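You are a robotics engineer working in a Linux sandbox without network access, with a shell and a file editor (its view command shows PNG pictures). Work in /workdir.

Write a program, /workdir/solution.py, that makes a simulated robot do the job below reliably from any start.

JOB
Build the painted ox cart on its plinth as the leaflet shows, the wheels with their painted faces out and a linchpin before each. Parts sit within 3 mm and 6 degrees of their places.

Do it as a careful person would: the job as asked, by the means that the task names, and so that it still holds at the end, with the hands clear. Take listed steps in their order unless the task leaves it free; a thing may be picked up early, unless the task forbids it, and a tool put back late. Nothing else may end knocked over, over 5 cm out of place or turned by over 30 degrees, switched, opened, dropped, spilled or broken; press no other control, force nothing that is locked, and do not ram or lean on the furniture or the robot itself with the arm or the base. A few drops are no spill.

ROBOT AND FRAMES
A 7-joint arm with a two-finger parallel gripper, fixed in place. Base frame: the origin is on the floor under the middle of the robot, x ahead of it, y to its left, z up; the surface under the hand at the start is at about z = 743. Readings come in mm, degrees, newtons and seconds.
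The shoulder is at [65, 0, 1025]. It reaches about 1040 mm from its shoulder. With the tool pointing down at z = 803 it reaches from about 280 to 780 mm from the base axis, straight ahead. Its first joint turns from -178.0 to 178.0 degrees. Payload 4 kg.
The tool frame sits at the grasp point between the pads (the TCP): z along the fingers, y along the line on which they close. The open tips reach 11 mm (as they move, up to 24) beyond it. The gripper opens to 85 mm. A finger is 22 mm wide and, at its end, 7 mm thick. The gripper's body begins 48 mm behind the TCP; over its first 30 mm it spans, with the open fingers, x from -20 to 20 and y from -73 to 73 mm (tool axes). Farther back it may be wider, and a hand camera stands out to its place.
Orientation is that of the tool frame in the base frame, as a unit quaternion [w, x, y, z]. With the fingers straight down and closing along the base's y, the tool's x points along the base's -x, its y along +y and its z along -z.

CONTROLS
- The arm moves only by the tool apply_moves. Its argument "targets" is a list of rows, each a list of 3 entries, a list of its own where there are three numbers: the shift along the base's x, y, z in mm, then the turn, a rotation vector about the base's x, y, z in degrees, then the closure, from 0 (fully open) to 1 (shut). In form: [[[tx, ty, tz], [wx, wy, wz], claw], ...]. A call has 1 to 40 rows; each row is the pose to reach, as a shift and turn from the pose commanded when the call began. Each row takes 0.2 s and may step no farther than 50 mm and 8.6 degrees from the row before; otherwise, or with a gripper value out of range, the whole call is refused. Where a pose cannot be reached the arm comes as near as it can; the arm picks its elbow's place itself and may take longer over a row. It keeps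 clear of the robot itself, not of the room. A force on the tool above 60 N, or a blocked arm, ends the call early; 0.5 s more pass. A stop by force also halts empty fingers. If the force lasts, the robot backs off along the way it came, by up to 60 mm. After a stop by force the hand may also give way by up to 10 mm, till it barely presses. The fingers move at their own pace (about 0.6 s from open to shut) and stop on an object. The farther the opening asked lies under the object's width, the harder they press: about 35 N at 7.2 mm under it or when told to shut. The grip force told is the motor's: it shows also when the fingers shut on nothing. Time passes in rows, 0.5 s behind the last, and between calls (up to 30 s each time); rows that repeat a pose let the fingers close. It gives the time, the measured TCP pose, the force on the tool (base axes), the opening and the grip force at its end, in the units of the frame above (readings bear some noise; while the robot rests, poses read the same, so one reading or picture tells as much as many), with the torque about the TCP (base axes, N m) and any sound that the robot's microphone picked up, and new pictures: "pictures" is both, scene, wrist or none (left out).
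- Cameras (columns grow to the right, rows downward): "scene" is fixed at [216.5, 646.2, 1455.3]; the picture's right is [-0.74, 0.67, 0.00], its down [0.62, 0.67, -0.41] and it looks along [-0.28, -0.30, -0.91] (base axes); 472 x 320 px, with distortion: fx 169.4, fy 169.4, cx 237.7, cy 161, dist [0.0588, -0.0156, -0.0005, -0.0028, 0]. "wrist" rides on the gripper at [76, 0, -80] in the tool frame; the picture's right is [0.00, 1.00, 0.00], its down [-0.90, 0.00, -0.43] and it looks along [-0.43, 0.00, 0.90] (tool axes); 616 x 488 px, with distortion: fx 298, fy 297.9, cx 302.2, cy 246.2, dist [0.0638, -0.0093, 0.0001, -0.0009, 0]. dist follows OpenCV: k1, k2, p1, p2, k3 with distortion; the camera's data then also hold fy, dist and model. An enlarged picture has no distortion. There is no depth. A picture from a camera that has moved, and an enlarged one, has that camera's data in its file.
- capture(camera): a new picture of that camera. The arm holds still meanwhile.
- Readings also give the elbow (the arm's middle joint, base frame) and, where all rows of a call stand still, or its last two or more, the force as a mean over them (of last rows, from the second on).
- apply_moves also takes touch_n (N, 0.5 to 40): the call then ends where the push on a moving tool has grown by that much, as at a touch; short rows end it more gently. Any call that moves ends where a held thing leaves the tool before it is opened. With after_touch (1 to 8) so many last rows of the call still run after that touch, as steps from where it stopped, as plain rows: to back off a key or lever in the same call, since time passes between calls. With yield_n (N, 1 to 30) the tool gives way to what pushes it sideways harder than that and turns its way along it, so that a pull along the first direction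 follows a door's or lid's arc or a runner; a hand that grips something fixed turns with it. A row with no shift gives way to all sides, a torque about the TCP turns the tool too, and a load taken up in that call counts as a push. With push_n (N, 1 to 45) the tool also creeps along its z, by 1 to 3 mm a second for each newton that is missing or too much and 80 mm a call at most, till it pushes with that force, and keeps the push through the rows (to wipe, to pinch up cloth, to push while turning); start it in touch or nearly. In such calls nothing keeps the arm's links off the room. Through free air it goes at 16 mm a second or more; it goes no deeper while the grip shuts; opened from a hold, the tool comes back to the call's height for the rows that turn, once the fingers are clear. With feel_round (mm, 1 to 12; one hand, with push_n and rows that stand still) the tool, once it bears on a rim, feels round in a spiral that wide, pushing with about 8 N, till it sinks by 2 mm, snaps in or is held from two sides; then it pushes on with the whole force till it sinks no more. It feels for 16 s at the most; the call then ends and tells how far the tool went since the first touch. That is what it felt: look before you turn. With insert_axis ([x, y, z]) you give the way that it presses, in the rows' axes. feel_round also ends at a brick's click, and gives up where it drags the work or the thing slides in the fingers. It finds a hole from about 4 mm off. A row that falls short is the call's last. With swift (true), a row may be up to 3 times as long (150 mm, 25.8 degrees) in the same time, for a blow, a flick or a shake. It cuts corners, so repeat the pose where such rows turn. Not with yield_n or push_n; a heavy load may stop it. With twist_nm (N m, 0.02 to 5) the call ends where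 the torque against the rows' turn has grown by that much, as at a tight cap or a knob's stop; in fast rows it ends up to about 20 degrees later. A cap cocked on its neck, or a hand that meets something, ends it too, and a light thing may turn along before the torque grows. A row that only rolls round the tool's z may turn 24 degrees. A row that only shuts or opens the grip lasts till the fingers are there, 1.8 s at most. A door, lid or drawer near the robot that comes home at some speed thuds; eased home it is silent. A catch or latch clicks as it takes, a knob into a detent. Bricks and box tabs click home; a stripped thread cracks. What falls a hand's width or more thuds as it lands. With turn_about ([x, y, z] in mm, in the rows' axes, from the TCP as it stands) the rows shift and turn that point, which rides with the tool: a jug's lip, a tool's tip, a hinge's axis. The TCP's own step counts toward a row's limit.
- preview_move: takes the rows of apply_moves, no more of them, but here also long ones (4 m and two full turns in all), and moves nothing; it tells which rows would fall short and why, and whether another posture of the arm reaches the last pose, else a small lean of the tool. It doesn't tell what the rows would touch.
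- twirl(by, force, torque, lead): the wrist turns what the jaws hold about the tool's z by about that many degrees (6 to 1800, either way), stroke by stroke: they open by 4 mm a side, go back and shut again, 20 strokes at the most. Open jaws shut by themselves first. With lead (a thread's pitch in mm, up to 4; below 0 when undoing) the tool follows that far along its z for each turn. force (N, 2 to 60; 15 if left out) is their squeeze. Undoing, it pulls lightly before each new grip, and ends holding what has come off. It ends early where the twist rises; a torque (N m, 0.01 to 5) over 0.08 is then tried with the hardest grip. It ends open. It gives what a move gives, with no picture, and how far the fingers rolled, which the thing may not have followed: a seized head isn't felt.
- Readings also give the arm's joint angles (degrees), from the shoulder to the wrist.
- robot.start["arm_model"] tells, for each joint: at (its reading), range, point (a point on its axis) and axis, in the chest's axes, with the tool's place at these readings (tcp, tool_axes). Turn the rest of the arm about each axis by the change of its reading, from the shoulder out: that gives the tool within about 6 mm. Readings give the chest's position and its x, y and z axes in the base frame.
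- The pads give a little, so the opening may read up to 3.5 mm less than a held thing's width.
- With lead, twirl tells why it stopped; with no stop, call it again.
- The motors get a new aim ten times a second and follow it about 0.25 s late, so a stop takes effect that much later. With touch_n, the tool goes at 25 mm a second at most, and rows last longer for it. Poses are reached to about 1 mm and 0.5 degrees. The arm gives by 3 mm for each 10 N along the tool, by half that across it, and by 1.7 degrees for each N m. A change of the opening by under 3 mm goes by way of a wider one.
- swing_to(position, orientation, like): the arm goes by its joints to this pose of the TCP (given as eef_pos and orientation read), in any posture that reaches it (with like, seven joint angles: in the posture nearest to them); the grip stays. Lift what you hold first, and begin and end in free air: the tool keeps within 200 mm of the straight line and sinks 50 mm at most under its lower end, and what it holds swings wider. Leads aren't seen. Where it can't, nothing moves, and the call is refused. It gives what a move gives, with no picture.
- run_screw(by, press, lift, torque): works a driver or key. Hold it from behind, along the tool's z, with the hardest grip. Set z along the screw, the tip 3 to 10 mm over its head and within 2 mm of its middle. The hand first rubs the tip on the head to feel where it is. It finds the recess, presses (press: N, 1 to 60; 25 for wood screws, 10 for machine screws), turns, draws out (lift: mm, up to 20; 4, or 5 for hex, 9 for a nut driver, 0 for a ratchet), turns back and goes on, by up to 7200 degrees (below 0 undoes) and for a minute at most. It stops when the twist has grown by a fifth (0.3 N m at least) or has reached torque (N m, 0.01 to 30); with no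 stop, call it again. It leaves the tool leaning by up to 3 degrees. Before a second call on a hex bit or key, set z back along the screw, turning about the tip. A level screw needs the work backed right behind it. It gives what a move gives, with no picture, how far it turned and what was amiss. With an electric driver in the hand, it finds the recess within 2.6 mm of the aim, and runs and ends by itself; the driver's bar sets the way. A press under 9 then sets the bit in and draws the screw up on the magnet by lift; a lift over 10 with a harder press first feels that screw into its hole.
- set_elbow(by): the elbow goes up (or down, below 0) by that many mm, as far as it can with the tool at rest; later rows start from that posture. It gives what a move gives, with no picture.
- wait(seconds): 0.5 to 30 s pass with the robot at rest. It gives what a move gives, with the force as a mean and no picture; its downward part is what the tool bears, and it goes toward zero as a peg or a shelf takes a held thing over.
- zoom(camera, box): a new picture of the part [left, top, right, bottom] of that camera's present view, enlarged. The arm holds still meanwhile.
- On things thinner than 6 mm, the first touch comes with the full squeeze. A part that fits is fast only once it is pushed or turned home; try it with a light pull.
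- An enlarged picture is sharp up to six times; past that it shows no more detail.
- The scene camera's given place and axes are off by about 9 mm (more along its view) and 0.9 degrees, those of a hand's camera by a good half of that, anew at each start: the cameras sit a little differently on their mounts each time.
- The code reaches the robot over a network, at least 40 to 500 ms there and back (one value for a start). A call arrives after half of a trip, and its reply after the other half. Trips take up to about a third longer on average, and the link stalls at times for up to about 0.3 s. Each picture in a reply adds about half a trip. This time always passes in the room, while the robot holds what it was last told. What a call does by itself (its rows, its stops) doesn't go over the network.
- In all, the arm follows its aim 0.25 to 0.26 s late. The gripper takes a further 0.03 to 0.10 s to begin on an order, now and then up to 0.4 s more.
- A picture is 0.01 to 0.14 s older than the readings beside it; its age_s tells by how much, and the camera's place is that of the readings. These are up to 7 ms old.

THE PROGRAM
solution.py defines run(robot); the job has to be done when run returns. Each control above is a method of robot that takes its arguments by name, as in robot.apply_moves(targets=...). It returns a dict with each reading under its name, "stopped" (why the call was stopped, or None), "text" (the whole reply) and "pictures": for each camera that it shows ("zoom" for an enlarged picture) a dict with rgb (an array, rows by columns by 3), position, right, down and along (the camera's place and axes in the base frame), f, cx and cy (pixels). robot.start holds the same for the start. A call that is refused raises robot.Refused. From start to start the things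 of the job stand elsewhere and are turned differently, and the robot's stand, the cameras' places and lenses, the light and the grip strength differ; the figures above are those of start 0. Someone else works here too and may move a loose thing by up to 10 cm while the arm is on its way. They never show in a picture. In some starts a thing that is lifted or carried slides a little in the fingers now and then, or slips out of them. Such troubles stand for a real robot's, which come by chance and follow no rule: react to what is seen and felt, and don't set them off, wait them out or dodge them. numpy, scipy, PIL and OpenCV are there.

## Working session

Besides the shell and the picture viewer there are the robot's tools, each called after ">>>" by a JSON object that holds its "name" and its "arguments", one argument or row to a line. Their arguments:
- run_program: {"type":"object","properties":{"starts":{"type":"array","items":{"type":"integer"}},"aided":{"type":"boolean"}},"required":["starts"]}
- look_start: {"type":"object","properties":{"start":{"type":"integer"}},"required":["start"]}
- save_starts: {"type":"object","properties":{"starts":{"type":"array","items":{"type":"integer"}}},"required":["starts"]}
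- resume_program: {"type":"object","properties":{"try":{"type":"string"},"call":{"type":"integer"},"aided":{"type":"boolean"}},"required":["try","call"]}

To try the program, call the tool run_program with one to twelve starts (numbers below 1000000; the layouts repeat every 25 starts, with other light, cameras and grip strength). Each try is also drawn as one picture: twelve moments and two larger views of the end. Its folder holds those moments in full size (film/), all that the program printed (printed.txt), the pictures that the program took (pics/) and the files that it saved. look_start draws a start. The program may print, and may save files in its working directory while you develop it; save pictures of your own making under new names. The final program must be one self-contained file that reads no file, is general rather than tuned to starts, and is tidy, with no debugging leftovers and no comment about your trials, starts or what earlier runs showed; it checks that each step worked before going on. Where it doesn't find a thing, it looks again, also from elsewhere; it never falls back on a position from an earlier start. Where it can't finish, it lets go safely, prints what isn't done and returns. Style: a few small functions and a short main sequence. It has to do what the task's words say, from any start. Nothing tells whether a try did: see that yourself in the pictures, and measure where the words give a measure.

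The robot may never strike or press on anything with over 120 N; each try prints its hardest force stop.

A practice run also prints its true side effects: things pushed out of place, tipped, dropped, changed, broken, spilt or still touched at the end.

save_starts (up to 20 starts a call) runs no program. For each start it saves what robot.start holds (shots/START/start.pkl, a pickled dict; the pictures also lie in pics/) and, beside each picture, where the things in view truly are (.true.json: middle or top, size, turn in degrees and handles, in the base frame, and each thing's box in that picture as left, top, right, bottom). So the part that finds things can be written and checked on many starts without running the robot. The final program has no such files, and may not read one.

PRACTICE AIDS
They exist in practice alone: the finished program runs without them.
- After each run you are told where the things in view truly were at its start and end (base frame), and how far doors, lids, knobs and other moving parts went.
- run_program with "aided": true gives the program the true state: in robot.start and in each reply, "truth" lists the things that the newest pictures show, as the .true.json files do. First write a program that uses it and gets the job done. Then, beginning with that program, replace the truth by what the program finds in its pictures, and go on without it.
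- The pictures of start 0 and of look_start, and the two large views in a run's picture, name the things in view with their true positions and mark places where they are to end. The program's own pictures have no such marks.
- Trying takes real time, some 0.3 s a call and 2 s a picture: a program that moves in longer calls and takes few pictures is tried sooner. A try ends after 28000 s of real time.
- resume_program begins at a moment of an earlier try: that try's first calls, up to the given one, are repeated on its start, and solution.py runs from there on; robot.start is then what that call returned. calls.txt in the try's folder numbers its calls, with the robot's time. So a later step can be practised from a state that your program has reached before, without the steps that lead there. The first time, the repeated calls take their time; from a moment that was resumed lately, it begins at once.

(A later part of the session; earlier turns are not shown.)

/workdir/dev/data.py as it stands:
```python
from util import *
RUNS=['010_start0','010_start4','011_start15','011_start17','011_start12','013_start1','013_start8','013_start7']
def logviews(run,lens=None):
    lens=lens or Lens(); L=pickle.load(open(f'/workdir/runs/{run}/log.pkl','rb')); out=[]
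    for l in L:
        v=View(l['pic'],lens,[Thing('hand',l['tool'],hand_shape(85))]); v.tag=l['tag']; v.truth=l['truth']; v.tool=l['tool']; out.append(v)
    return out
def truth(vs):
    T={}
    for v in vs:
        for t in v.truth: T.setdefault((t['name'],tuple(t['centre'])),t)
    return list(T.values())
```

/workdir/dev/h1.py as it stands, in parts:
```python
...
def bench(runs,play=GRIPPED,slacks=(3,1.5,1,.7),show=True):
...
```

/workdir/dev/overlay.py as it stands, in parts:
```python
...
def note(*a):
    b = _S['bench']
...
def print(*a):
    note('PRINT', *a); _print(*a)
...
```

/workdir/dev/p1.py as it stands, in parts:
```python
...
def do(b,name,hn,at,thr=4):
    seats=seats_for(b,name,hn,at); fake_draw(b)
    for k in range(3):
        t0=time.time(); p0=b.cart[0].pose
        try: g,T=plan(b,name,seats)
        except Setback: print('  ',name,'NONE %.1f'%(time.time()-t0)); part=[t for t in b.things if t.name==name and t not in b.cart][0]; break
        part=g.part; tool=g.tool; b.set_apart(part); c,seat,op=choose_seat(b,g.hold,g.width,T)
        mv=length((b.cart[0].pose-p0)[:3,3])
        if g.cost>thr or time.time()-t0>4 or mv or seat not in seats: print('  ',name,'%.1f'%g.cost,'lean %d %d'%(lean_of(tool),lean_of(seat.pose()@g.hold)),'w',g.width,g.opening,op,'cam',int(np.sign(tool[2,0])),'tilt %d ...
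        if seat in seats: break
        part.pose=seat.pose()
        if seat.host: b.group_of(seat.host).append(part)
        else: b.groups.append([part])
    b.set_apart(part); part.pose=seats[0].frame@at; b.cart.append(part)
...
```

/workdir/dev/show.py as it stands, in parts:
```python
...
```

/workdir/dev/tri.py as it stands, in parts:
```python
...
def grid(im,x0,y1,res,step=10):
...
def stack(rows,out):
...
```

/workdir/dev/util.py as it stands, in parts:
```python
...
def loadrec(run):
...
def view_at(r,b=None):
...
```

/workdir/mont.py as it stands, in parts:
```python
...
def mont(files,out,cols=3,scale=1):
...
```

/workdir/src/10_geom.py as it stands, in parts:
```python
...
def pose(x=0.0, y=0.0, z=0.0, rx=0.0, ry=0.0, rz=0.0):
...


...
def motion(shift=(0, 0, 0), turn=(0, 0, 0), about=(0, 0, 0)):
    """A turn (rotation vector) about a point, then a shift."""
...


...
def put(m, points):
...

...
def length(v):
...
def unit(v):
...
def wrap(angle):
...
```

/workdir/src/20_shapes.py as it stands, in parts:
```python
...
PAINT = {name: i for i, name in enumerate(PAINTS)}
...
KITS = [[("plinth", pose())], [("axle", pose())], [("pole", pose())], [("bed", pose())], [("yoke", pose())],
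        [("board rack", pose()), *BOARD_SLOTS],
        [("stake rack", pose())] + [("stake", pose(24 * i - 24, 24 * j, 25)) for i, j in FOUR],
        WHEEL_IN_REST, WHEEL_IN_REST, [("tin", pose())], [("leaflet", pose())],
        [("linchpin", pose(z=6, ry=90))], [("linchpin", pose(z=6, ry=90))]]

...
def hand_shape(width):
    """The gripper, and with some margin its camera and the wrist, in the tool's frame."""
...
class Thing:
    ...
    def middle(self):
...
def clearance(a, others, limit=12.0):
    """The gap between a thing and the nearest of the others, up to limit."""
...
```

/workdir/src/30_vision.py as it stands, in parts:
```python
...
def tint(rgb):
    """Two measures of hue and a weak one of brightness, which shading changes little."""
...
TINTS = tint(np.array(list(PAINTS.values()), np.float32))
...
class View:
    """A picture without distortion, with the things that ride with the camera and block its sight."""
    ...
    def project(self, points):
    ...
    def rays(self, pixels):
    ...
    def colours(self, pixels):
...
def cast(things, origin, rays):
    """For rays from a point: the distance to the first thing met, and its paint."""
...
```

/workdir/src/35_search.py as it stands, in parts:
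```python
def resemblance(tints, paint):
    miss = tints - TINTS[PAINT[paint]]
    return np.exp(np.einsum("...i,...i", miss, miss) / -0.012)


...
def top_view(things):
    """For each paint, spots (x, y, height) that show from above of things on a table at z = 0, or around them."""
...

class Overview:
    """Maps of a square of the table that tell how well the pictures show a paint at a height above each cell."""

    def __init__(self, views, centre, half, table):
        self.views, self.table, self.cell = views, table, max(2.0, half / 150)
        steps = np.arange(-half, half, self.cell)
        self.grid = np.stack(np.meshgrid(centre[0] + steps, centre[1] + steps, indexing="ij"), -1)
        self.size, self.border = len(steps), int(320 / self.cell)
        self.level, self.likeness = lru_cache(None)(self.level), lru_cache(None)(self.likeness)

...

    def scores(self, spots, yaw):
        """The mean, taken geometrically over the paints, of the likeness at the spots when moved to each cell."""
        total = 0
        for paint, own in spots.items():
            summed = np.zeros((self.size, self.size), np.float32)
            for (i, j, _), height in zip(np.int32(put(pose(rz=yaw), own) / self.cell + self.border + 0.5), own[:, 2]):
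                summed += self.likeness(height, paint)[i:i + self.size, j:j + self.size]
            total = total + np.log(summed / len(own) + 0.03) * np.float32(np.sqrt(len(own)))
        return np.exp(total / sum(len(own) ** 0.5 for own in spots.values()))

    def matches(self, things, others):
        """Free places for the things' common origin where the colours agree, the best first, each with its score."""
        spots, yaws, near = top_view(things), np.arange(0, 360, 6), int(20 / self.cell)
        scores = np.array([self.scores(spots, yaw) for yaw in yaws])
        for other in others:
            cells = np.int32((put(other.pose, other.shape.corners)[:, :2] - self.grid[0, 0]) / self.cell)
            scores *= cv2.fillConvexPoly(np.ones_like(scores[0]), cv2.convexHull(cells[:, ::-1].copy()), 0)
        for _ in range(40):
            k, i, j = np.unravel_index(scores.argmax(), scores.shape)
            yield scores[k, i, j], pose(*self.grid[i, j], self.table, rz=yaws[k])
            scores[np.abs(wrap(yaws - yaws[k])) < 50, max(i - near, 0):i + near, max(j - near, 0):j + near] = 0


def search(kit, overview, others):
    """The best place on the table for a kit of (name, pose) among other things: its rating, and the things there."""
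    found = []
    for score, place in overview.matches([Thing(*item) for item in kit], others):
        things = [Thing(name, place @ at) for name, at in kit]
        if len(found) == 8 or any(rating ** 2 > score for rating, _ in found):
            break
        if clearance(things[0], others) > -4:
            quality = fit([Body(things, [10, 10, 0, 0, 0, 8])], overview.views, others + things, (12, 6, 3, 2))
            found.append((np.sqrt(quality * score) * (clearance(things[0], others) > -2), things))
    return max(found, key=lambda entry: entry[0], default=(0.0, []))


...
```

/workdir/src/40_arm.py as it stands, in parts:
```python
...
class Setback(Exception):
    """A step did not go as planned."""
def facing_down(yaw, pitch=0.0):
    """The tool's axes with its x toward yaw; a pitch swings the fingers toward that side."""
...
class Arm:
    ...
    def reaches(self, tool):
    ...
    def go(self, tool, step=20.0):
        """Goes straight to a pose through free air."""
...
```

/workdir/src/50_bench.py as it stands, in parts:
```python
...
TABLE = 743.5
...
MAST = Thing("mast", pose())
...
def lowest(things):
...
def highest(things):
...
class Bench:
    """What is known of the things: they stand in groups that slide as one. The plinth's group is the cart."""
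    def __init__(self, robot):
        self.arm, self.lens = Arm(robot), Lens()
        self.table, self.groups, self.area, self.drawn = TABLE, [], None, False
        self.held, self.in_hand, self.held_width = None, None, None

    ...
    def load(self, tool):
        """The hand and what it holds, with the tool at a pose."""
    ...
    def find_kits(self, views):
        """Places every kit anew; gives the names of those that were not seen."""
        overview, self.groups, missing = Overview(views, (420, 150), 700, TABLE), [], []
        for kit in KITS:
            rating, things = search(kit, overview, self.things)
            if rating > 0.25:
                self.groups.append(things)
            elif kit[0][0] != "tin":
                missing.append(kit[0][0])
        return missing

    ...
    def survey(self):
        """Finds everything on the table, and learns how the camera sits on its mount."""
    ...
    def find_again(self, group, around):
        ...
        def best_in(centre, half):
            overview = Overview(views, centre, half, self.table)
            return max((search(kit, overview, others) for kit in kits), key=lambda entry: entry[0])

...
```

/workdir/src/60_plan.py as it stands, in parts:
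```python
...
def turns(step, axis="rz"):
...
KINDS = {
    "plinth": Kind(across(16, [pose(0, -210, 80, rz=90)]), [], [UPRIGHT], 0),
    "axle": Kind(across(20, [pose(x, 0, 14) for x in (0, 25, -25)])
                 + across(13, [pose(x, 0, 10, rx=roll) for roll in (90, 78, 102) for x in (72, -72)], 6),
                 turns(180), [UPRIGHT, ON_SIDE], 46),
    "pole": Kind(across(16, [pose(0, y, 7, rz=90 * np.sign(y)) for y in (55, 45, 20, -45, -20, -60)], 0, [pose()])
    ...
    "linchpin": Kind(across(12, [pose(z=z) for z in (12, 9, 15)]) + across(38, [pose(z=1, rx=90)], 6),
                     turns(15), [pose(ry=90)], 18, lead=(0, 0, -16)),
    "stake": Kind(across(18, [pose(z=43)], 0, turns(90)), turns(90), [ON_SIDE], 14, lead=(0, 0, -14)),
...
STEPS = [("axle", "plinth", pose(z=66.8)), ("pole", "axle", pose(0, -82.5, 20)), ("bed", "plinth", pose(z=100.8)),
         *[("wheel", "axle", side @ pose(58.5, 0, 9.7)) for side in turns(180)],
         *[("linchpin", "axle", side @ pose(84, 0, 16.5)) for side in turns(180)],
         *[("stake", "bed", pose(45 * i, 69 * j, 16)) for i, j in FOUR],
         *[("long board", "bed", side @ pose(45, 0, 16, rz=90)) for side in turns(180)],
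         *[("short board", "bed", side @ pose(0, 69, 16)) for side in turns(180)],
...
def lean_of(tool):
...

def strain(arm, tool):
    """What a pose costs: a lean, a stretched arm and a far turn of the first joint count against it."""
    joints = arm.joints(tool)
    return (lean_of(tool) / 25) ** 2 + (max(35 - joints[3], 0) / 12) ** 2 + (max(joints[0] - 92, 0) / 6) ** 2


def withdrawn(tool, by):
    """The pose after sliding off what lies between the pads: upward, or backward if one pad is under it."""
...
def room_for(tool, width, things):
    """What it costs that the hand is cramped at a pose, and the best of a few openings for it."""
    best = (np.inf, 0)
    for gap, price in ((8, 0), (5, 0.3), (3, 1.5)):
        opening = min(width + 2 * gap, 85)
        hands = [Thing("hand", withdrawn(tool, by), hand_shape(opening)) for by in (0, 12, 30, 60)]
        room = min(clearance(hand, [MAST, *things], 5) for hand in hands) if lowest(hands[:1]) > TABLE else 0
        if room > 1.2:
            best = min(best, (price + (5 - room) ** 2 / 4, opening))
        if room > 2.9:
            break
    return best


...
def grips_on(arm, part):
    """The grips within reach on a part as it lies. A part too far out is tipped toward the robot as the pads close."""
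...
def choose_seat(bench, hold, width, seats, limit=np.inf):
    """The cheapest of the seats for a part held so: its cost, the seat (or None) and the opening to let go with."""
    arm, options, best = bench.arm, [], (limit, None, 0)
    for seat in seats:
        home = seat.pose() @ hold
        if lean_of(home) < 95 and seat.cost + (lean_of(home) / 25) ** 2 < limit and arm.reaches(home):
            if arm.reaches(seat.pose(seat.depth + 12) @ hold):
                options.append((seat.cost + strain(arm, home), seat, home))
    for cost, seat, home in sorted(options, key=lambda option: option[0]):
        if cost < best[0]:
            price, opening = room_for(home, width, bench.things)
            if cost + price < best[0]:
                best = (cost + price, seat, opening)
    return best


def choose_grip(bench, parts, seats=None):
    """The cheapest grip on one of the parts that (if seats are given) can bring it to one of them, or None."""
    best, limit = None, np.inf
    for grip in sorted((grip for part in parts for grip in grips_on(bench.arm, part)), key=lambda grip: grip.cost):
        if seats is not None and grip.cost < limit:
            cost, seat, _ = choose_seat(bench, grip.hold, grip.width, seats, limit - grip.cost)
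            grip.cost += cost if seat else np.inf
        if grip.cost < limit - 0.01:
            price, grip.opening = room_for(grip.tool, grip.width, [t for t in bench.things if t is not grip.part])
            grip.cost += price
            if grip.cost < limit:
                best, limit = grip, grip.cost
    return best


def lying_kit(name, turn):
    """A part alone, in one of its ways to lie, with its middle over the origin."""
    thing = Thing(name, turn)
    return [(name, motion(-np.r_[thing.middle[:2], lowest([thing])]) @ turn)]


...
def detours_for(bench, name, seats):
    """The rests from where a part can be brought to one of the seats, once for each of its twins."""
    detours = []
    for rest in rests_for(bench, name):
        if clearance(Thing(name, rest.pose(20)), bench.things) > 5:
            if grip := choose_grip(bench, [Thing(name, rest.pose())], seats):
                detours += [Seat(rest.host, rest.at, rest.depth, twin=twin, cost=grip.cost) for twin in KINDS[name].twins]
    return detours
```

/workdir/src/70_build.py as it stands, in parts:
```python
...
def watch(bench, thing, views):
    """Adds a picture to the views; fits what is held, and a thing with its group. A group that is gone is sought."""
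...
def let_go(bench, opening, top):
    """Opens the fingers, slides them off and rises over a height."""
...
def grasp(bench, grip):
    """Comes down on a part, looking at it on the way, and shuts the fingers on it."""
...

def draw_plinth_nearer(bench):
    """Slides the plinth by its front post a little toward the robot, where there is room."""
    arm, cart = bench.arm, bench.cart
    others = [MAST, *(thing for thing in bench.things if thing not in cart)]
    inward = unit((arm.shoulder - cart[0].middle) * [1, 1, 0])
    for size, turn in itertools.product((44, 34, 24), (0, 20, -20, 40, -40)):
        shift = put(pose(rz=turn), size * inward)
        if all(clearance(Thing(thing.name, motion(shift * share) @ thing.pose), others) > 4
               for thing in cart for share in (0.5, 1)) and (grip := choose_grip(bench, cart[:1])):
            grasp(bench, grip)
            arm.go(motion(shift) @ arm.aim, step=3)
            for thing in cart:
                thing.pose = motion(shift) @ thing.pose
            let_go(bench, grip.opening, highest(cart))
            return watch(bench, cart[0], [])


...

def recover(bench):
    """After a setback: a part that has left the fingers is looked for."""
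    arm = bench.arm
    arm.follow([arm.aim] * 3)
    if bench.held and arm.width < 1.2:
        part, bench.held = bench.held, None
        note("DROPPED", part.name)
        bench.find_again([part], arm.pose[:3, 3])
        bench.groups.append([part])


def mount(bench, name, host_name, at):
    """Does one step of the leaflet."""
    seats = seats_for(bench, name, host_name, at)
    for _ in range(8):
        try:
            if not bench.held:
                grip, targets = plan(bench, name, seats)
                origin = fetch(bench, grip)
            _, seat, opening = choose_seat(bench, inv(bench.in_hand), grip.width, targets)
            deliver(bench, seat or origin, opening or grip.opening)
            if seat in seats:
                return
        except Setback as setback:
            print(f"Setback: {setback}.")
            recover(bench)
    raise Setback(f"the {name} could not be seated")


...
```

View /workdir/tmp/a.png

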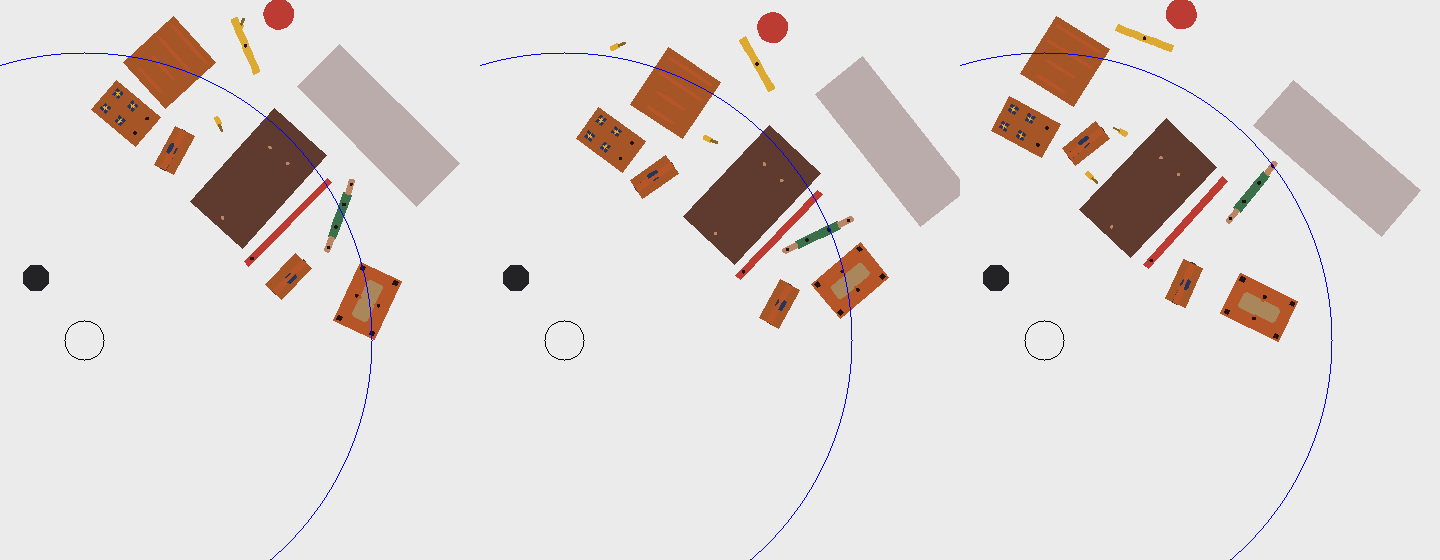

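```bash
cd /workdir && grep "search linch" runs/018_start*/log.txt | cut -c1-120; python - <<'EOF'
import glob,json
for f in glob.glob('/workdir/shots/3/**/*.true.json',recursive=True):
    print([(t['name'],t['centre'],t['yaw']) for t in json.load(open(f)) if 'pin' in t['name'] or 'yoke' in t['name']])
EOF
cd dev; python show.py 018_start3 1,2,3,6 2 1 raw
```

```text
runs/018_start2/log.txt:  16.9 c11     search linchpin 0.74 [440.9 67.2 749.3 | 168.2 90.0 0.0]
runs/018_start2/log.txt:  16.9 c11     search linchpin 0.65 [658.5 83.1 749.3 | 152.4 90.0 0.0]
runs/018_start2/log.txt:  57.0 c22     search linchpin 0.80 [666.0 22.3 749.3 | 90.3 90.0 0.0]
runs/018_start2/log.txt:  57.0 c22     search linchpin 0.74 [442.3 60.6 749.3 | 170.4 90.0 0.0]
runs/018_start3/log.txt:  17.3 c10     search linchpin 0.62 [404.6 539.2 749.3 | -113.7 90.0 0.0]
runs/018_start3/log.txt:  17.3 c10     search linchpin 0.43 [459.4 788.0 749.3 | 113.8 90.0 0.0]
runs/018_start3/log.txt:  53.3 c21     search linchpin 0.81 [398.3 538.2 749.3 | -113.4 90.0 0.0]
runs/018_start3/log.txt:  53.3 c21     search linchpin 0.38 [452.6 788.4 749.3 | 114.0 90.0 0.0]
runs/018_start5/log.txt:  18.3 c10     search linchpin 0.65 [212.9 402.8 749.3 | 110.7 90.0 0.0]
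runs/018_start5/log.txt:  18.3 c10     search linchpin 0.56 [468.6 486.9 749.3 | -153.1 90.0 0.0]
runs/018_start5/log.txt:  60.3 c21     search linchpin 0.79 [467.3 489.8 749.3 | -148.3 90.0 0.0]
runs/018_start5/log.txt:  60.3 c21     search linchpin 0.79 [208.5 403.2 749.3 | 110.1 90.0 0.0]
runs/018_start7/log.txt:  20.2 c11     search linchpin 0.78 [350.0 380.2 749.3 | 84.3 90.0 0.0]
runs/018_start7/log.txt:  20.2 c11     search linchpin 0.60 [185.3 310.9 749.3 | 28.5 90.0 0.0]
runs/018_start7/log.txt:  59.2 c23     search linchpin 0.84 [345.0 381.0 749.3 | 86.2 90.0 0.0]
runs/018_start7/log.txt:  59.2 c23     search linchpin 0.78 [178.7 308.2 749.3 | 29.4 90.0 0.0]Traceback (most recent call last):
  File "<stdin>", line 3, in <module>
TypeError: string indices must be integers, not 'str'
```

View /workdir/tmp/a.png

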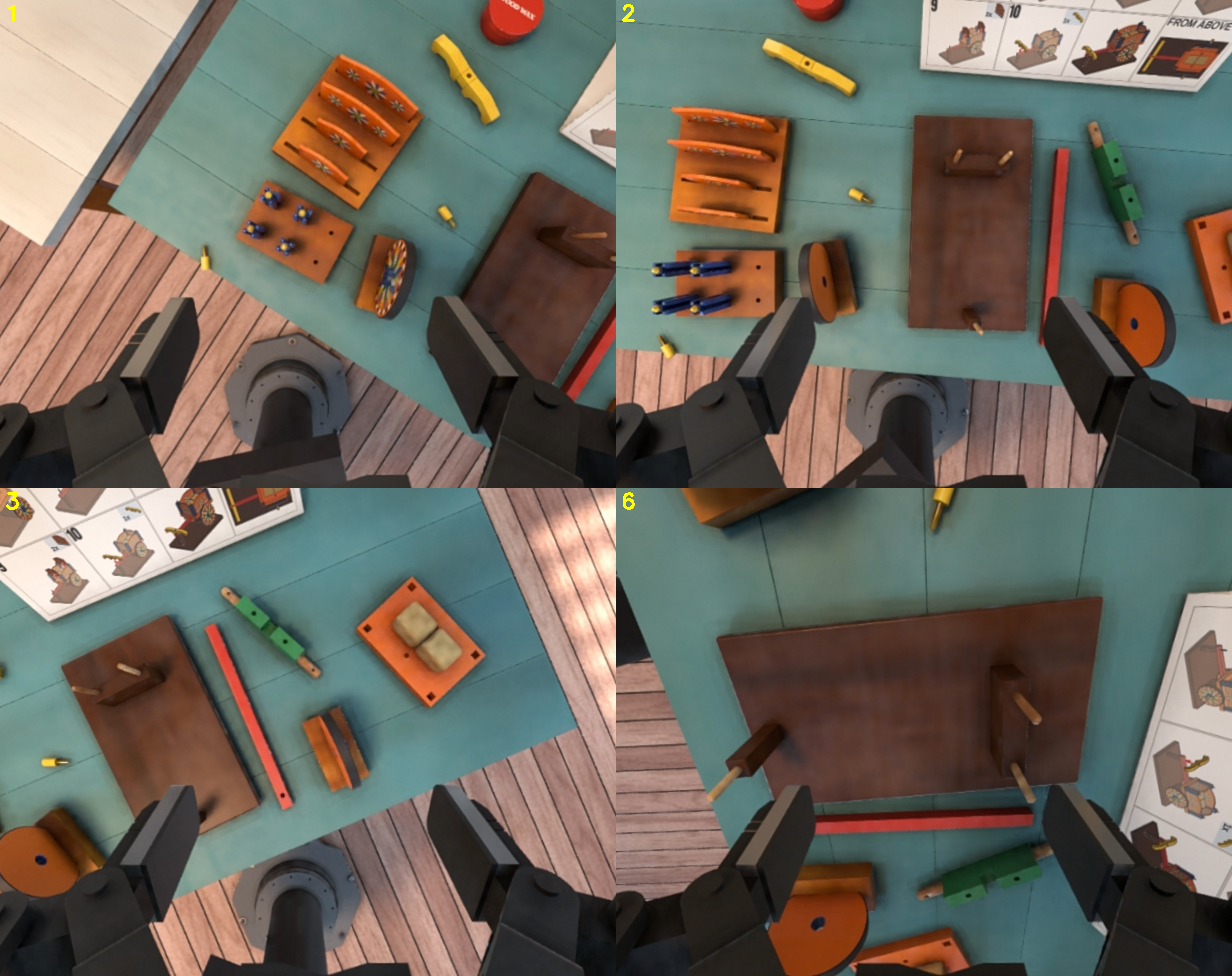

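```bash
cd /workdir && python - <<'EOF'
import glob,json
for s in range(25):
  S=set()
  for f in glob.glob(f'/workdir/shots/{s}/**/*.true.json',recursive=True):
    d=json.load(open(f)); d=d if isinstance(d,list) else d['things']
    S|={(tuple(map(int,t['centre'])),t['yaw'],t['tilt']) for t in d if 'pin' in t['name']}
  print(s,sorted(S))
EOF
cd dev; python - <<'EOF'
from util import *
R=loadrec('018_start3'); ims=[]
for n,(x,y) in ((1,(205,258)),(2,(52,347))):
    v=view_at(R[n-1]); im=np.uint8(np.clip(v.rgb,0,255))[max(y-45,0):y+45,max(x-50,0):x+50]; ims.append(cv2.resize(im,None,fx=5,fy=5,interpolation=cv2.INTER_CUBIC))
    r=v.rays(np.array([[x,y]],float))[0]; e=v.pose[:3,3]; print(e+r*(749.5-e[2])/r[2])
mont(ims,'../tmp/a.png',2)
EOF
```

```text
0 [((181, 406, 749), -133.0, 90), ((250, 523, 749), 61.0, 90)]
1 [((39, 556, 749), 99.0, 90), ((221, 263, 749), 134.0, 90)]
2 [((442, 60, 749), -81.0, 90), ((667, 20, 749), -1.0, 90)]
3 [((25, 559, 749), -9.0, 90), ((397, 540, 749), -157.0, 90)]
4 [((213, 378, 749), -160.0, 90), ((339, 547, 749), -25.0, 90)]
5 [((209, 403, 749), -19.0, 90), ((466, 491, 749), -123.0, 90)]
6 [((392, 141, 749), -35.0, 90), ((703, 131, 749), 47.0, 90)]
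7 [((180, 307, 749), 58.0, 90), ((346, 378, 749), 3.0, 90)]
8 [((196, 734, 749), -67.0, 90), ((427, 499, 749), -112.0, 90)]
9 [((223, 451, 749), -147.0, 90), ((240, 201, 749), -179.0, 90)]
10 [((340, 528, 749), 114.0, 90), ((347, 448, 749), 175.0, 90)]
11 [((-10, 550, 749), 123.0, 90), ((287, 399, 749), -179.0, 90)]
12 [((281, 576, 749), 147.0, 90), ((305, 544, 749), -26.0, 90)]
13 [((175, 431, 749), 153.0, 90), ((233, 338, 749), -64.0, 90)]
14 [((176, 673, 749), 19.0, 90), ((325, 683, 749), 27.0, 90)]
15 [((339, 140, 749), -152.0, 90), ((711, 168, 749), 167.0, 90)]
16 [((357, 333, 749), 91.0, 90), ((513, 12, 749), -88.0, 90)]
17 [((227, 320, 749), 84.0, 90), ((400, 415, 749), 64.0, 90)]
18 [((28, 578, 749), -87.0, 90), ((161, 344, 749), -39.0, 90)]
19 [((91, 573, 749), -100.0, 90), ((140, 340, 749), -141.0, 90)]
20 [((307, 452, 749), -70.0, 90), ((372, 457, 749), 73.0, 90)]
21 [((347, 514, 749), -33.0, 90), ((401, 567, 749), 140.0, 90)]
22 [((410, 457, 749), 117.0, 90), ((430, 236, 749), -112.0, 90)]
23 [((370, 310, 749), -177.0, 90), ((676, -45, 749), 143.0, 90)]
24 [((228, 351, 749), 136.0, 90), ((315, 275, 749), -10.0, 90)]
[ 31.02 560.52 749.5 ]
[ 34.66 553.2  749.5 ]
```

View /workdir/tmp/a.png

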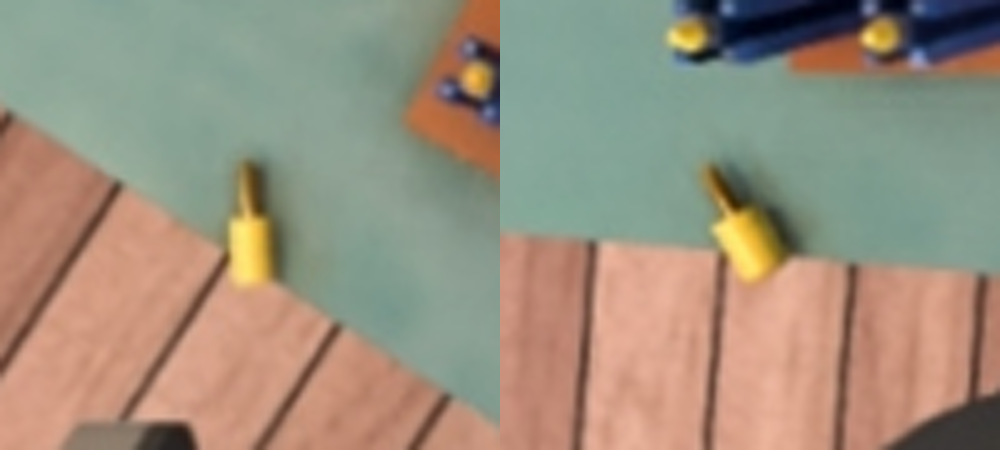

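```bash
cd /workdir && python - <<'EOF'
p='/workdir/src/35_search.py'; s=open(p).read()
a=s.index('class Overview:'); b=s.index('    def scores(')
s=s[:a]+'''def expectation(view, things):
    """Two maps at half the picture's size: how far off the known things are, and how well they explain its colours."""
    pixels = np.mgrid[0:view.size[0]:2, 0:view.size[1]:2].T
    coarse = pixels[::2, ::2]
    depth, paint = (cv2.resize(np.float32(one).reshape(coarse.shape[:2]), pixels.shape[1::-1], interpolation=0)
                    for one in cast(things, view.pose[:3, 3], view.rays(coarse.reshape(-1, 2))))
    tints, explained = tint(view.colours(pixels)), np.zeros_like(depth)
    for one in set(np.unique(paint).astype(int)) - {PAINT["table"]}:
        near = cv2.dilate(np.uint8(paint == one), np.ones((5, 5))) > 0
        explained[near] = np.maximum(explained[near], resemblance(tints[near], one))
    return np.minimum(depth, 1e4), explained


class Overview:
    """Maps of a square of the table: how well the pictures show a paint that is new there, at a height over a cell."""

    def __init__(self, views, centre, half, table, known):
        self.views, self.table, self.known, self.cell = views, table, known, max(2.0, half / 150)
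        self.expected = [expectation(view, known) for view in views]
        steps = np.arange(-half, half, self.cell)
        self.grid = np.stack(np.meshgrid(centre[0] + steps, centre[1] + steps, indexing="ij"), -1)
        self.size, self.border = len(steps), int(320 / self.cell)
        self.level, self.likeness = lru_cache(None)(self.level), lru_cache(None)(self.likeness)

    def level(self, height):
        points, layers = np.dstack([self.grid, np.full((self.size, self.size), self.table + height)]), []
        for view, maps in zip(self.views, self.expected):
            at = np.float32(view.project(points))
            depth, explained = (cv2.remap(one, at / 2, None, cv2.INTER_NEAREST) for one in maps)
            free = cv2.remap(view.free, at / 4, None, cv2.INTER_LINEAR) * (depth > length(points - view.pose[:3, 3]) - 30)
            layers.append((tint(view.colours(at)), explained, free))
        tints, explained, free = map(np.array, zip(*layers))
        return tints, explained, resemblance(tints, PAINT["table"]), free

    def likeness(self, height, paint):
        tints, explained, bare, free = self.level(height)
        if paint == PAINT["table"]:
            like = (free * np.maximum(bare, explained)).max(0)
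        else:
            like = np.maximum(resemblance(tints, paint) - explained, 0) * (1 - bare ** 2)
            like = (free * like).sum(0) / np.maximum(free.sum(0), 1)
        return np.pad(cv2.GaussianBlur(like + 0.1 * (1 - free.max(0)), (0, 0), 0.6), self.border)

'''+s[b:]
s=s.replace('miss = tints - TINTS[PAINT[paint]]','miss = tints - TINTS[paint]')
s=s.replace('def matches(self, things, others):','def matches(self, things):').replace('for other in others:\n            cells','for other in self.known:\n            cells')
s=s.replace('''def search(kit, overview, others):
    """The best place on the table for a kit of (name, pose) among other things: its rating, and the things there."""
    found = []
    for score, place in overview.matches([Thing(*item) for item in kit], others):''','''def search(kit, overview):
    """The best place on the table for a kit of (name, pose) among the known things: its rating, and the things."""
    found, others = [], overview.known
    for score, place in overview.matches([Thing(*item) for item in kit]):''')
open(p,'w').write(s)
p='/workdir/src/50_bench.py'; s=open(p).read()
s=s.replace('''        overview, self.groups, missing = Overview(views, (420, 150), 700, TABLE), [], []
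        for kit in KITS:
            rating, things = search(kit, overview, self.things)''','''        self.groups, missing = [], []
        for kit in KITS:
            rating, things = search(kit, Overview(views, (420, 150), 700, TABLE, self.things))''')
s=s.replace('''Overview(views, centre, half, self.table)
            return max((search(kit, overview, others)''','''Overview(views, centre, half, self.table, others)
            return max((search(kit, overview)''')
open(p,'w').write(s)
EOF
cat > dev/sv.py <<'EOF'
from data import *
import util
def fake(run):
    b=Bench(FakeRobot)
    if os.path.exists(f'../runs/{run}/rec.pkl'):
        R=loadrec(run); V=[view_at(r,b) if 0 else View({**r['pic'],'rgb':cv2.imdecode(r['pic']['rgb'],1)},b.lens,[Thing('hand',r['tool'],hand_shape(85))]) for r in R[:9]]
    else: V=logviews(run,b.lens)
    return b,V
_s=util.search
for run in sys.argv[1:]:
    b,V=fake(run); out=[]
    def s(kit,ov):
        r=_s(kit,ov); out.append('%s %.2f'%(kit[0][0][:5],r[0])+(str(r[1][0].middle[:2].round()) if 'pin' in kit[0][0] and r[1] else '')); return r
    util.search=s
    b.wide_views=lambda az,r=560: V[:5] if r==560 else []; b.close_views=lambda *a:V[5:9]
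    t0=time.time()
    try: b.survey()
    except Setback as e: print(e)
    print(run,'t%.0f'%(time.time()-t0),'table %.1f'%b.table); print('  ',' '.join(out[:13])); print('  ',' '.join(out[13:26]))
    pickle.dump(([[(t.name,t.pose) for t in g] for g in b.groups],b.lens.mount,b.lens.gains),open(f'../tmp/{run}.pkl','wb'))
EOF
cd dev; (python sv.py 018_start3 018_start5 > /tmp/o1 2>&1 &  python sv.py 018_start2 018_start7 > /tmp/o2 2>&1; wait); cat /tmp/o1 /tmp/o2 | cut -c1-250; grep "search" ../runs/018_start3/log.txt | tail -13 | awk '{printf "%s %s %s; ", $4,$5,$6}'
```

```text
018_start2 t161 table 743.6
   plint 0.59 axle 0.61 pole 0.56 bed 0.65 yoke 0.63 board 0.54 stake 0.48 wheel 0.55 wheel 0.40 tin 0.54 leafl 0.77 linch 0.73[440.  67.] linch 0.51[1005.  -45.]
   plint 0.80 axle 0.80 pole 0.83 bed 0.86 yoke 0.88 board 0.81 stake 0.60 wheel 0.62 wheel 0.55 tin 0.62 leafl 0.71 linch 0.79[666.  21.] linch 0.74[441.  60.]
018_start7 t90 table 743.7
   plint 0.51 axle 0.46 pole 0.60 bed 0.49 yoke 0.70 board 0.66 stake 0.47 wheel 0.47 wheel 0.47 tin 0.55 leafl 0.74 linch 0.78[350. 379.] linch 0.61[185. 311.]
   plint 0.83 axle 0.84 pole 0.84 bed 0.86 yoke 0.88 board 0.79 stake 0.55 wheel 0.64 wheel 0.62 tin 0.60 leafl 0.73 linch 0.81[345. 380.] linch 0.77[180. 308.]
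plinth 0.83 [547.5; axle 0.85 [699.5; pole 0.84 [570.2; bed 0.86 [769.2; yoke 0.89 [463.7; board rack 0.75; stake rack 0.56; wheel rest 0.65; wheel rest 0.62; tin 0.69 [547.2; leaflet 0.80 [742.5; linchpin 0.81 [398.3; linchpin 0.38 [452.6; 
```

```bash
cd /workdir && python - <<'EOF'
p='/workdir/src/35_search.py'; s=open(p).read()
s=s.replace("self.views, self.table, self.known, self.cell = views, table, known, max(2.0, half / 150)","self.views, self.table, self.cell = views, table, max(2.0, half / 150)")
s=s.replace('''        self.level, self.likeness = lru_cache(None)(self.level), lru_cache(None)(self.likeness)
''','''        self.maps = {}
''')
a=s.index('    def level('); b=s.index('    def scores(')
s=s[:a]+'''    def add_level(self, height, paints):
        points = np.dstack([self.grid, np.full((self.size, self.size), self.table + height)])
        likes, frees = [], []
        for view, maps in zip(self.views, self.expected):
            at = np.float32(view.project(points))
            depth, explained = (cv2.remap(one, at / 2, None, cv2.INTER_NEAREST) for one in maps)
            free = cv2.remap(view.free, at / 4, None, cv2.INTER_LINEAR)
            free[depth < length(points - view.pose[:3, 3]) - 30] = 0
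            tints = tint(view.colours(at))
            bare = resemblance(tints, PAINT["table"])
            likes.append([free * np.maximum(bare, explained) if paint == PAINT["table"] else
                          free * np.maximum(resemblance(tints, paint) - explained, 0) * (1 - bare ** 2)
                          for paint in paints])
            frees.append(free)
        for paint, like in zip(paints, np.swapaxes(likes, 0, 1)):
            like = like.max(0) if paint == PAINT["table"] else like.sum(0) / np.maximum(sum(frees), 1)
            self.maps[height, paint] = cv2.GaussianBlur(like + 0.1 * (1 - np.max(frees, 0)), (0, 0), 0.6)

'''+s[b:]
a=s.index('    def scores('); b=s.index('def search(')
s=s[:a]+'''    def scores(self, spots, yaws):
        """For each yaw: the mean, geometric over the paints, of the likeness at the spots when moved to each cell."""
        needed = {(height, paint) for paint, own in spots.items() for height in own[:, 2]}
        for level in {height for height, _ in needed - set(self.maps)}:
            self.add_level(level, [paint for height, paint in needed if height == level])
        padded = {key: np.pad(self.maps[key], self.border) for key in needed}
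        total = np.zeros((len(yaws), self.size, self.size), np.float32)
        for (k, yaw), (paint, own) in itertools.product(enumerate(yaws), spots.items()):
            cells = np.int32(put(pose(rz=yaw), own) / self.cell + self.border + 0.5)
            summed = sum(padded[height, paint][i:i + self.size, j:j + self.size]
                         for (i, j, _), height in zip(cells, own[:, 2]))
            total[k] += np.log(summed / len(own) + 0.03) * len(own) ** 0.5
        return np.exp(total / sum(len(own) ** 0.5 for own in spots.values()))

    def matches(self, things, others):
        """Free places for the things' common origin where the colours agree, the best first, each with its score."""
        yaws, near = np.arange(0, 360, 6), int(20 / self.cell)
        scores = self.scores(top_view(things), yaws)
        for other in others:
            cells = np.int32((put(other.pose, other.shape.corners)[:, :2] - self.grid[0, 0]) / self.cell)
            scores *= cv2.fillConvexPoly(np.ones_like(scores[0]), cv2.convexHull(cells[:, ::-1].copy()), 0)
        for _ in range(40):
            k, i, j = np.unravel_index(scores.argmax(), scores.shape)
            yield scores[k, i, j], pose(*self.grid[i, j], self.table, rz=yaws[k])
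            scores[np.abs(wrap(yaws - yaws[k])) < 50, max(i - near, 0):i + near, max(j - near, 0):j + near] = 0


'''+s[b:]
s=s.replace('''def search(kit, overview):
    """The best place on the table for a kit of (name, pose) among the known things: its rating, and the things."""
    found, others = [], overview.known
    for score, place in overview.matches([Thing(*item) for item in kit]):''','''def search(kit, overview, others):
    """The best place on the table for a kit of (name, pose) among other things: its rating, and the things there."""
    found = []
    for score, place in overview.matches([Thing(*item) for item in kit], others):''')
open(p,'w').write(s)
p='/workdir/src/50_bench.py'; s=open(p).read()
s=s.replace('''        for kit in KITS:
            rating, things = search(kit, Overview(views, (420, 150), 700, TABLE, self.things))
            if rating > 0.25:
                self.groups.append(things)
            elif kit[0][0] != "tin":
                missing.append(kit[0][0])
''','''        for kits in (KITS, SMALL_KITS):
            overview = Overview(views, (420, 150), 700, TABLE, self.things)
            for kit in kits:
                rating, things = search(kit, overview, self.things)
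                if rating > 0.25:
                    self.groups.append(things)
                elif kit[0][0] != "tin":
                    missing.append(kit[0][0])
''')
s=s.replace("search(kit, overview) for","search(kit, overview, others) for")
open(p,'w').write(s)
p='/workdir/src/20_shapes.py'; s=open(p).read()
s=s.replace('''[("leaflet", pose())],
        [("linchpin", pose(z=6, ry=90))], [("linchpin", pose(z=6, ry=90))]]''','''[("leaflet", pose())]]
SMALL_KITS = [[("linchpin", pose(z=5.9, ry=90))]] * 2''')
open(p,'w').write(s)
EOF
cd dev; sed -i 's/def s(kit,ov):/def s(kit,ov,o):/; s/_s(kit,ov)/_s(kit,ov,o)/' sv.py; (/usr/bin/time -f %MkB python sv.py 018_start3 018_start5 > /tmp/o1 2>&1 &  python sv.py 018_start2 > /tmp/o2 2>&1; wait); cat /tmp/o1 /tmp/o2 | cut -c1-250;  python show.py 018_start2 3,4 2 1 raw
```

```text
bash: line 192: /usr/bin/time: No such file or directory
018_start2 t76 table 743.6
   plint 0.59 axle 0.61 pole 0.56 bed 0.65 yoke 0.63 board 0.54 stake 0.48 wheel 0.55 wheel 0.40 tin 0.54 leafl 0.77 linch 0.75[440.  67.] linch 0.51[1006.  -45.]
   plint 0.80 axle 0.80 pole 0.83 bed 0.86 yoke 0.88 board 0.81 stake 0.60 wheel 0.62 wheel 0.55 tin 0.62 leafl 0.71 linch 0.79[666.  21.] linch 0.74[441.  60.]
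```

View /workdir/tmp/a.png

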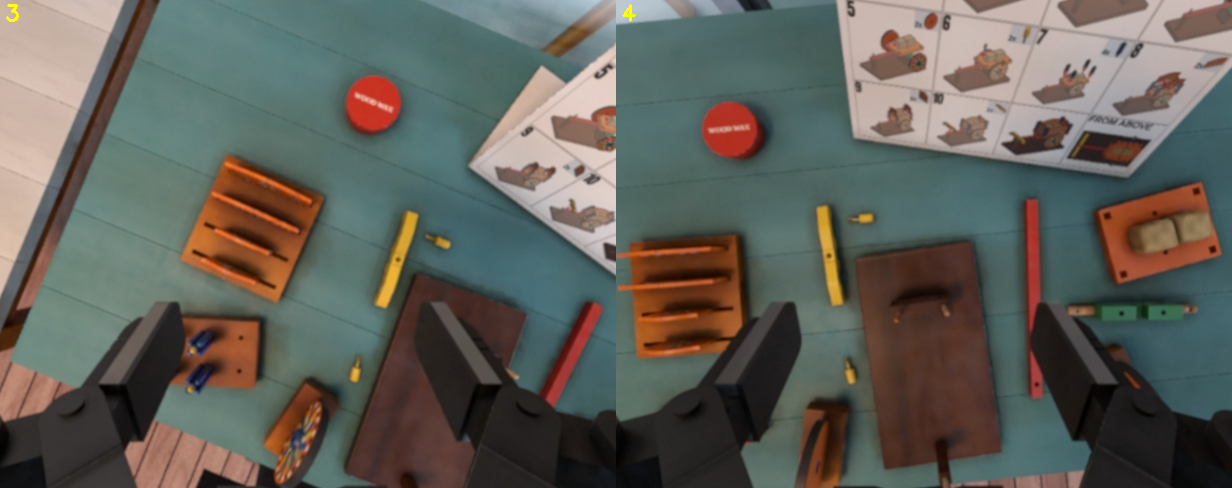

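```bash
cd /workdir/dev; python -m cProfile -o /tmp/prof sv.py 018_start3 | cut -c1-250; python - <<'EOF'
import pstats
pstats.Stats('/tmp/prof').sort_stats('cumtime').print_stats('src',12)
EOF
```

```text
018_start3 t77 table 743.5
   plint 0.61 axle 0.72 pole 0.73 bed 0.71 yoke 0.83 board 0.59 stake 0.46 wheel 0.48 wheel 0.48 tin 0.55 leafl 0.66 linch 0.62[404. 540.] linch 0.43[ 32. 557.]
   plint 0.84 axle 0.85 pole 0.84 bed 0.86 yoke 0.88 board 0.74 stake 0.56 wheel 0.65 wheel 0.63 tin 0.68 leafl 0.80 linch 0.80[398. 539.] linch 0.69[ 25. 559.]
Tue Dec 22 22:33:58 2026    /tmp/prof

         15845657 function calls (15830514 primitive calls) in 78.658 seconds

   Ordered by: cumulative time
   List reduced from 2452 to 99 due to restriction <'src'>
   List reduced from 99 to 12 due to restriction <12>

   ncalls  tottime  percall  cumtime  percall filename:lineno(function)
        1    0.001    0.001   77.054   77.054 /workdir/src/50_bench.py:132(survey)
        2    0.000    0.000   66.829   33.414 /workdir/src/50_bench.py:115(find_kits)
       26    0.046    0.002   65.753    2.529 /workdir/src/35_search.py:102(search)
      154    0.933    0.006   47.808    0.310 /workdir/src/30_vision.py:163(fit)
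     4648    0.383    0.000   46.315    0.010 /workdir/src/30_vision.py:145(edge_terms)
     8876    2.595    0.000   38.100    0.004 /workdir/src/30_vision.py:81(outline)
      212    0.548    0.003   27.801    0.131 /workdir/src/35_search.py:89(matches)
    26727    5.992    0.000   26.953    0.001 /workdir/src/30_vision.py:68(cast)
       26    2.072    0.080   25.240    0.971 /workdir/src/35_search.py:75(scores)
       86    1.132    0.013   14.586    0.170 /workdir/src/35_search.py:57(add_level)
    61661    6.659    0.000   12.165    0.000 /workdir/src/20_shapes.py:39(hit)
        2    0.000    0.000   10.112    5.056 /workdir/src/50_bench.py:128(calibrate)
```

```bash
cd /workdir && python - <<'EOF'
p='/workdir/src/60_plan.py'; s=open(p).read()
s=s.replace('''        opening = min(width + 2 * gap, 85)
        hands = [Thing("hand", withdrawn(tool, by), hand_shape(opening)) for by in (0, 12, 30, 60)]
        room = min(clearance(hand, [MAST, *things], 5) for hand in hands) if lowest(hands[:1]) > TABLE else 0
''','''        opening, room = min(width + 2 * gap, 85), 5
        for by in (0, 12, 30, 60):
            hand = Thing("hand", withdrawn(tool, by), hand_shape(opening))
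            room = clearance(hand, [MAST, *things], room) if room > 1.2 and lowest([hand]) > TABLE else 0
''')
a=s.index('def choose_grip('); b=s.index('def lying_kit(')
s=s[:a]+'''def choose_grip(bench, parts, seats=None, limit=np.inf):
    """The cheapest grip on one of the parts that (if seats are given) can bring it to one of them, or None."""
    best = None
    for grip in sorted((grip for part in parts for grip in grips_on(bench.arm, part)), key=lambda grip: grip.cost):
        if seats and grip.cost + min(seat.cost + lean_cost(seat.pose() @ grip.hold) for seat in seats) > limit - 0.01:
            continue
        price, grip.opening = room_for(grip.tool, grip.width, [t for t in bench.things if t is not grip.part])
        grip.cost += price
        if seats is not None and grip.cost < limit:
            cost, seat, _ = choose_seat(bench, grip.hold, grip.width, seats, limit - grip.cost)
            grip.cost += cost if seat else np.inf
        if grip.cost < limit:
            best, limit = grip, grip.cost
    return best


def within_reach(arm, name, seats, shift=(0, 0, 0)):
    """Tells whether a part, in its best grip, can be brought over one of the seats, were they shifted."""
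    holds = [KINDS[name].spots[0][2] @ facing_down(0, pitch) @ pose(z=-16) for pitch in (0, 20, -20)]
    return any(arm.reaches(motion(shift) @ seat.pose(seat.depth + 20) @ hold) for seat in seats for hold in holds)


'''+s[b:]
s=s.replace('''def strain(arm, tool):''','''def lean_cost(tool):
    return (lean_of(tool) / 25) ** 2 if lean_of(tool) < 95 else np.inf


def strain(arm, tool):''')
s=s.replace("return (lean_of(tool) / 25) ** 2 + (max(35","return lean_cost(tool) + (max(35")
s=s.replace('''        if lean_of(home) < 95 and seat.cost + (lean_of(home) / 25) ** 2 < limit and arm.reaches(home):
            if arm.reaches(seat.pose(seat.depth + 12) @ hold):
                options.append((seat.cost + strain(arm, home), seat, home))
''','''        if seat.cost + lean_cost(home) < limit and arm.reaches(home) and arm.reaches(seat.pose(seat.depth + 12) @ hold):
            options.append((seat.cost + strain(arm, home), seat, home))
''')
s=s.replace("[Thing(name, rest.pose())], seats):","[Thing(name, rest.pose())], seats, 20):")
s=s.replace("turns(15), [pose(ry=90)], 18","turns(20), [pose(ry=90)], 18")
open(p,'w').write(s)
p='/workdir/src/70_build.py'; s=open(p).read()
a=s.index('def draw_plinth_nearer('); b=s.index('def recover(')
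s=s[:a]+'''def slide_plinth(bench, shifts):
    """Slides the plinth by its front post, by the first of the shifts that there is room for."""
    arm, cart = bench.arm, bench.cart
    others = [MAST, *(thing for thing in bench.things if thing not in cart)]
    free = (shift for shift in shifts if all(clearance(Thing(thing.name, motion(shift * share) @ thing.pose), others) > 3
                                             for thing in cart for share in (0.3, 0.65, 1)))
    shift, grip = next(free, None), choose_grip(bench, cart[:1])
    if shift is None or grip is None:
        return
    grasp(bench, grip)
    arm.go(motion(shift) @ arm.aim, step=4)
    for thing in cart:
        thing.pose = motion(shift) @ thing.pose
    bench.slid += shift
    let_go(bench, grip.opening, highest(cart))
    watch(bench, cart[0], [])


def bring_into_reach(bench, name, seats):
    """Draws the plinth nearer if a seat is too far out; before the last step, it goes back to near its old place."""
    arm, slid = bench.arm, bench.slid
    if name == STEPS[-1][0] and length(slid) > 35:
        slide_plinth(bench, [-slid * share for share in (1, 1 - 30 / length(slid))])
    if not within_reach(arm, name, seats):
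        inward = unit((arm.shoulder - seats[0].pose()[:3, 3]) * [1, 1, 0])
        shifts = (put(pose(rz=turn), size * inward) for size in range(10, 200, 10) for turn in (0, 20, -20, 40, -40))
        slide_plinth(bench, (shift for shift in shifts if within_reach(arm, name, seats, shift - 6 * inward)))


def plan(bench, name, seats):
    """A grip on a loose part of this name and where to take it: to the seats, or to a rest for a better grip."""
    parts = [thing for thing in bench.things if thing.name == name and thing not in bench.cart]
    detours = lru_cache(lambda: detours_for(bench, name, seats))
    for limit, is_direct in itertools.product((10.5, 20, np.inf), (True, False)):
        targets = seats if is_direct else detours()
        if grip := choose_grip(bench, parts, targets, limit):
            note("plan", name, grip.cost, grip.tool, grip.width, grip.opening, grip.slant, is_direct)
            return grip, targets
    raise Setback(f"there is no grip that brings the {name} to its seat")


'''+s[b:]
s=s.replace('''                grip, targets = plan(bench, name, seats)
''','''                bring_into_reach(bench, name, seats)
                grip, targets = plan(bench, name, seats)
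''')
open(p,'w').write(s)
p='/workdir/src/50_bench.py'; s=open(p).read()
s=s.replace('self.area, self.drawn = TABLE, [], None, False','self.area, self.slid = TABLE, [], None, np.zeros(3)')
open(p,'w').write(s)
p='/workdir/dev/p1.py'; s=open(p).read()
s=s.replace("try: g,T=plan","try: bring_into_reach(b,name,seats); g,T=plan")
open(p,'w').write(s)
EOF
cd dev; (python p1.py 010_start0 010_start4 011_start12 011_start15 011_start17 > /tmp/o1 2>&1 &  python p1.py 013_start1 013_start8 018_start2 018_start3 018_start5 > /tmp/o2 2>&1; wait); cat /tmp/o1 /tmp/o2 | cut -c1-150
```

```text
010_start0
   linchpin 7.3 lean 40 50 w 12 28 28 cam 1 tilt 0 t1  
   linchpin 7.6 lean 9 9 w 12 28 28 cam -1 tilt 0 t29  DETOUR
   linchpin 7.1 lean 39 50 w 12 28 28 cam -1 tilt 0 t1  
   yoke 25.9 lean 15 0 w 16 32 32 cam 1 tilt 15 t3  
010_start4
   linchpin 7.7 lean 29 59 w 12 28 28 cam -1 tilt 0 t1  
   linchpin 14.0 lean 10 9 w 38 48 54 cam -1 tilt 0 t36  DETOUR
   linchpin 7.1 lean 49 40 w 12 28 28 cam -1 tilt 0 t3  
   long board 4.2 lean 6 0 w 5 21 21 cam -1 tilt 6 t0  
Traceback (most recent call last):
  File "/workdir/dev/p1.py", line 32, in <module>
    for st in STEPS: do(b,*st)
                     ~~^^^^^^^
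  File "/workdir/dev/p1.py", line 19, in do
    try: bring_into_reach(b,name,seats); g,T=plan(b,name,seats)
                                             ~~~~^^^^^^^^^^^^^^
  File "/workdir/src/70_build.py", line 166, in plan
    targets = seats if is_direct else detours()
                                      ~~~~~~~^^
  File "/workdir/src/70_build.py", line 164, in <lambda>
    detours = lru_cache(lambda: detours_for(bench, name, seats))
                                ~~~~~~~~~~~^^^^^^^^^^^^^^^^^^^^
  File "/workdir/src/60_plan.py", line 230, in detours_for
    for rest in rests_for(bench, name):
                ~~~~~~~~~^^^^^^^^^^^^^
  File "/workdir/src/60_plan.py", line 222, in rests_for
    for stand in [on_end] + [UPRIGHT] * (name == "short board" or slot[1, 3] > 0)]
                            ~~~~~~~~~~^~~~~~~~~~~~~~~~~~~~~~~~~~~~~~~~~~~~~~~~~~~
TypeError: can't multiply sequence by non-int of type 'numpy.bool'
013_start1
   linchpin 7.3 lean 39 50 w 12 28 28 cam -1 tilt 0 t1  
   linchpin 14.2 lean 0 0 w 38 54 54 cam 1 tilt 0 t14  DETOUR
   linchpin 7.1 lean 39 50 w 12 28 28 cam -1 tilt 0 t0  
013_start8
   linchpin 8.2 lean 39 50 w 12 28 28 cam -1 tilt 0 t3  
   linchpin 8.8 lean 30 59 w 12 28 28 cam 1 tilt 0 t2  
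   short board 0.3 lean 9 10 w 5 21 21 cam -1 tilt 0 t1 DRAW 70 
   yoke 31.2 lean 33 30 w 16 32 32 cam -1 tilt 14 t3 DRAW 69 
018_start2
   linchpin 10.3 lean 20 70 w 12 28 28 cam 1 tilt 0 t1  
   linchpin 8.8 lean 19 19 w 12 28 28 cam 1 tilt 0 t11  DETOUR
   linchpin 7.1 lean 39 50 w 12 28 28 cam -1 tilt 0 t1  
018_start3
   linchpin 9.6 lean 29 59 w 12 28 28 cam -1 tilt 0 t3  
   linchpin 10.1 lean 20 70 w 12 28 28 cam -1 tilt 0 t2  
   short board 0.0 lean 0 0 w 5 21 21 cam 0 tilt 0 t1 DRAW 80 
   yoke 8.8 lean 30 29 w 16 32 32 cam 1 tilt 6 t5 DRAW 80 DETOUR
018_start5
   linchpin 8.8 lean 19 70 w 12 28 28 cam 1 tilt 0 t1  
   linchpin 19.3 lean 9 90 w 38 54 54 cam 1 tilt 0 t18  
   yoke 0.8 lean 0 0 w 16 32 32 cam 0 tilt 0 t1 DRAW 19 
```

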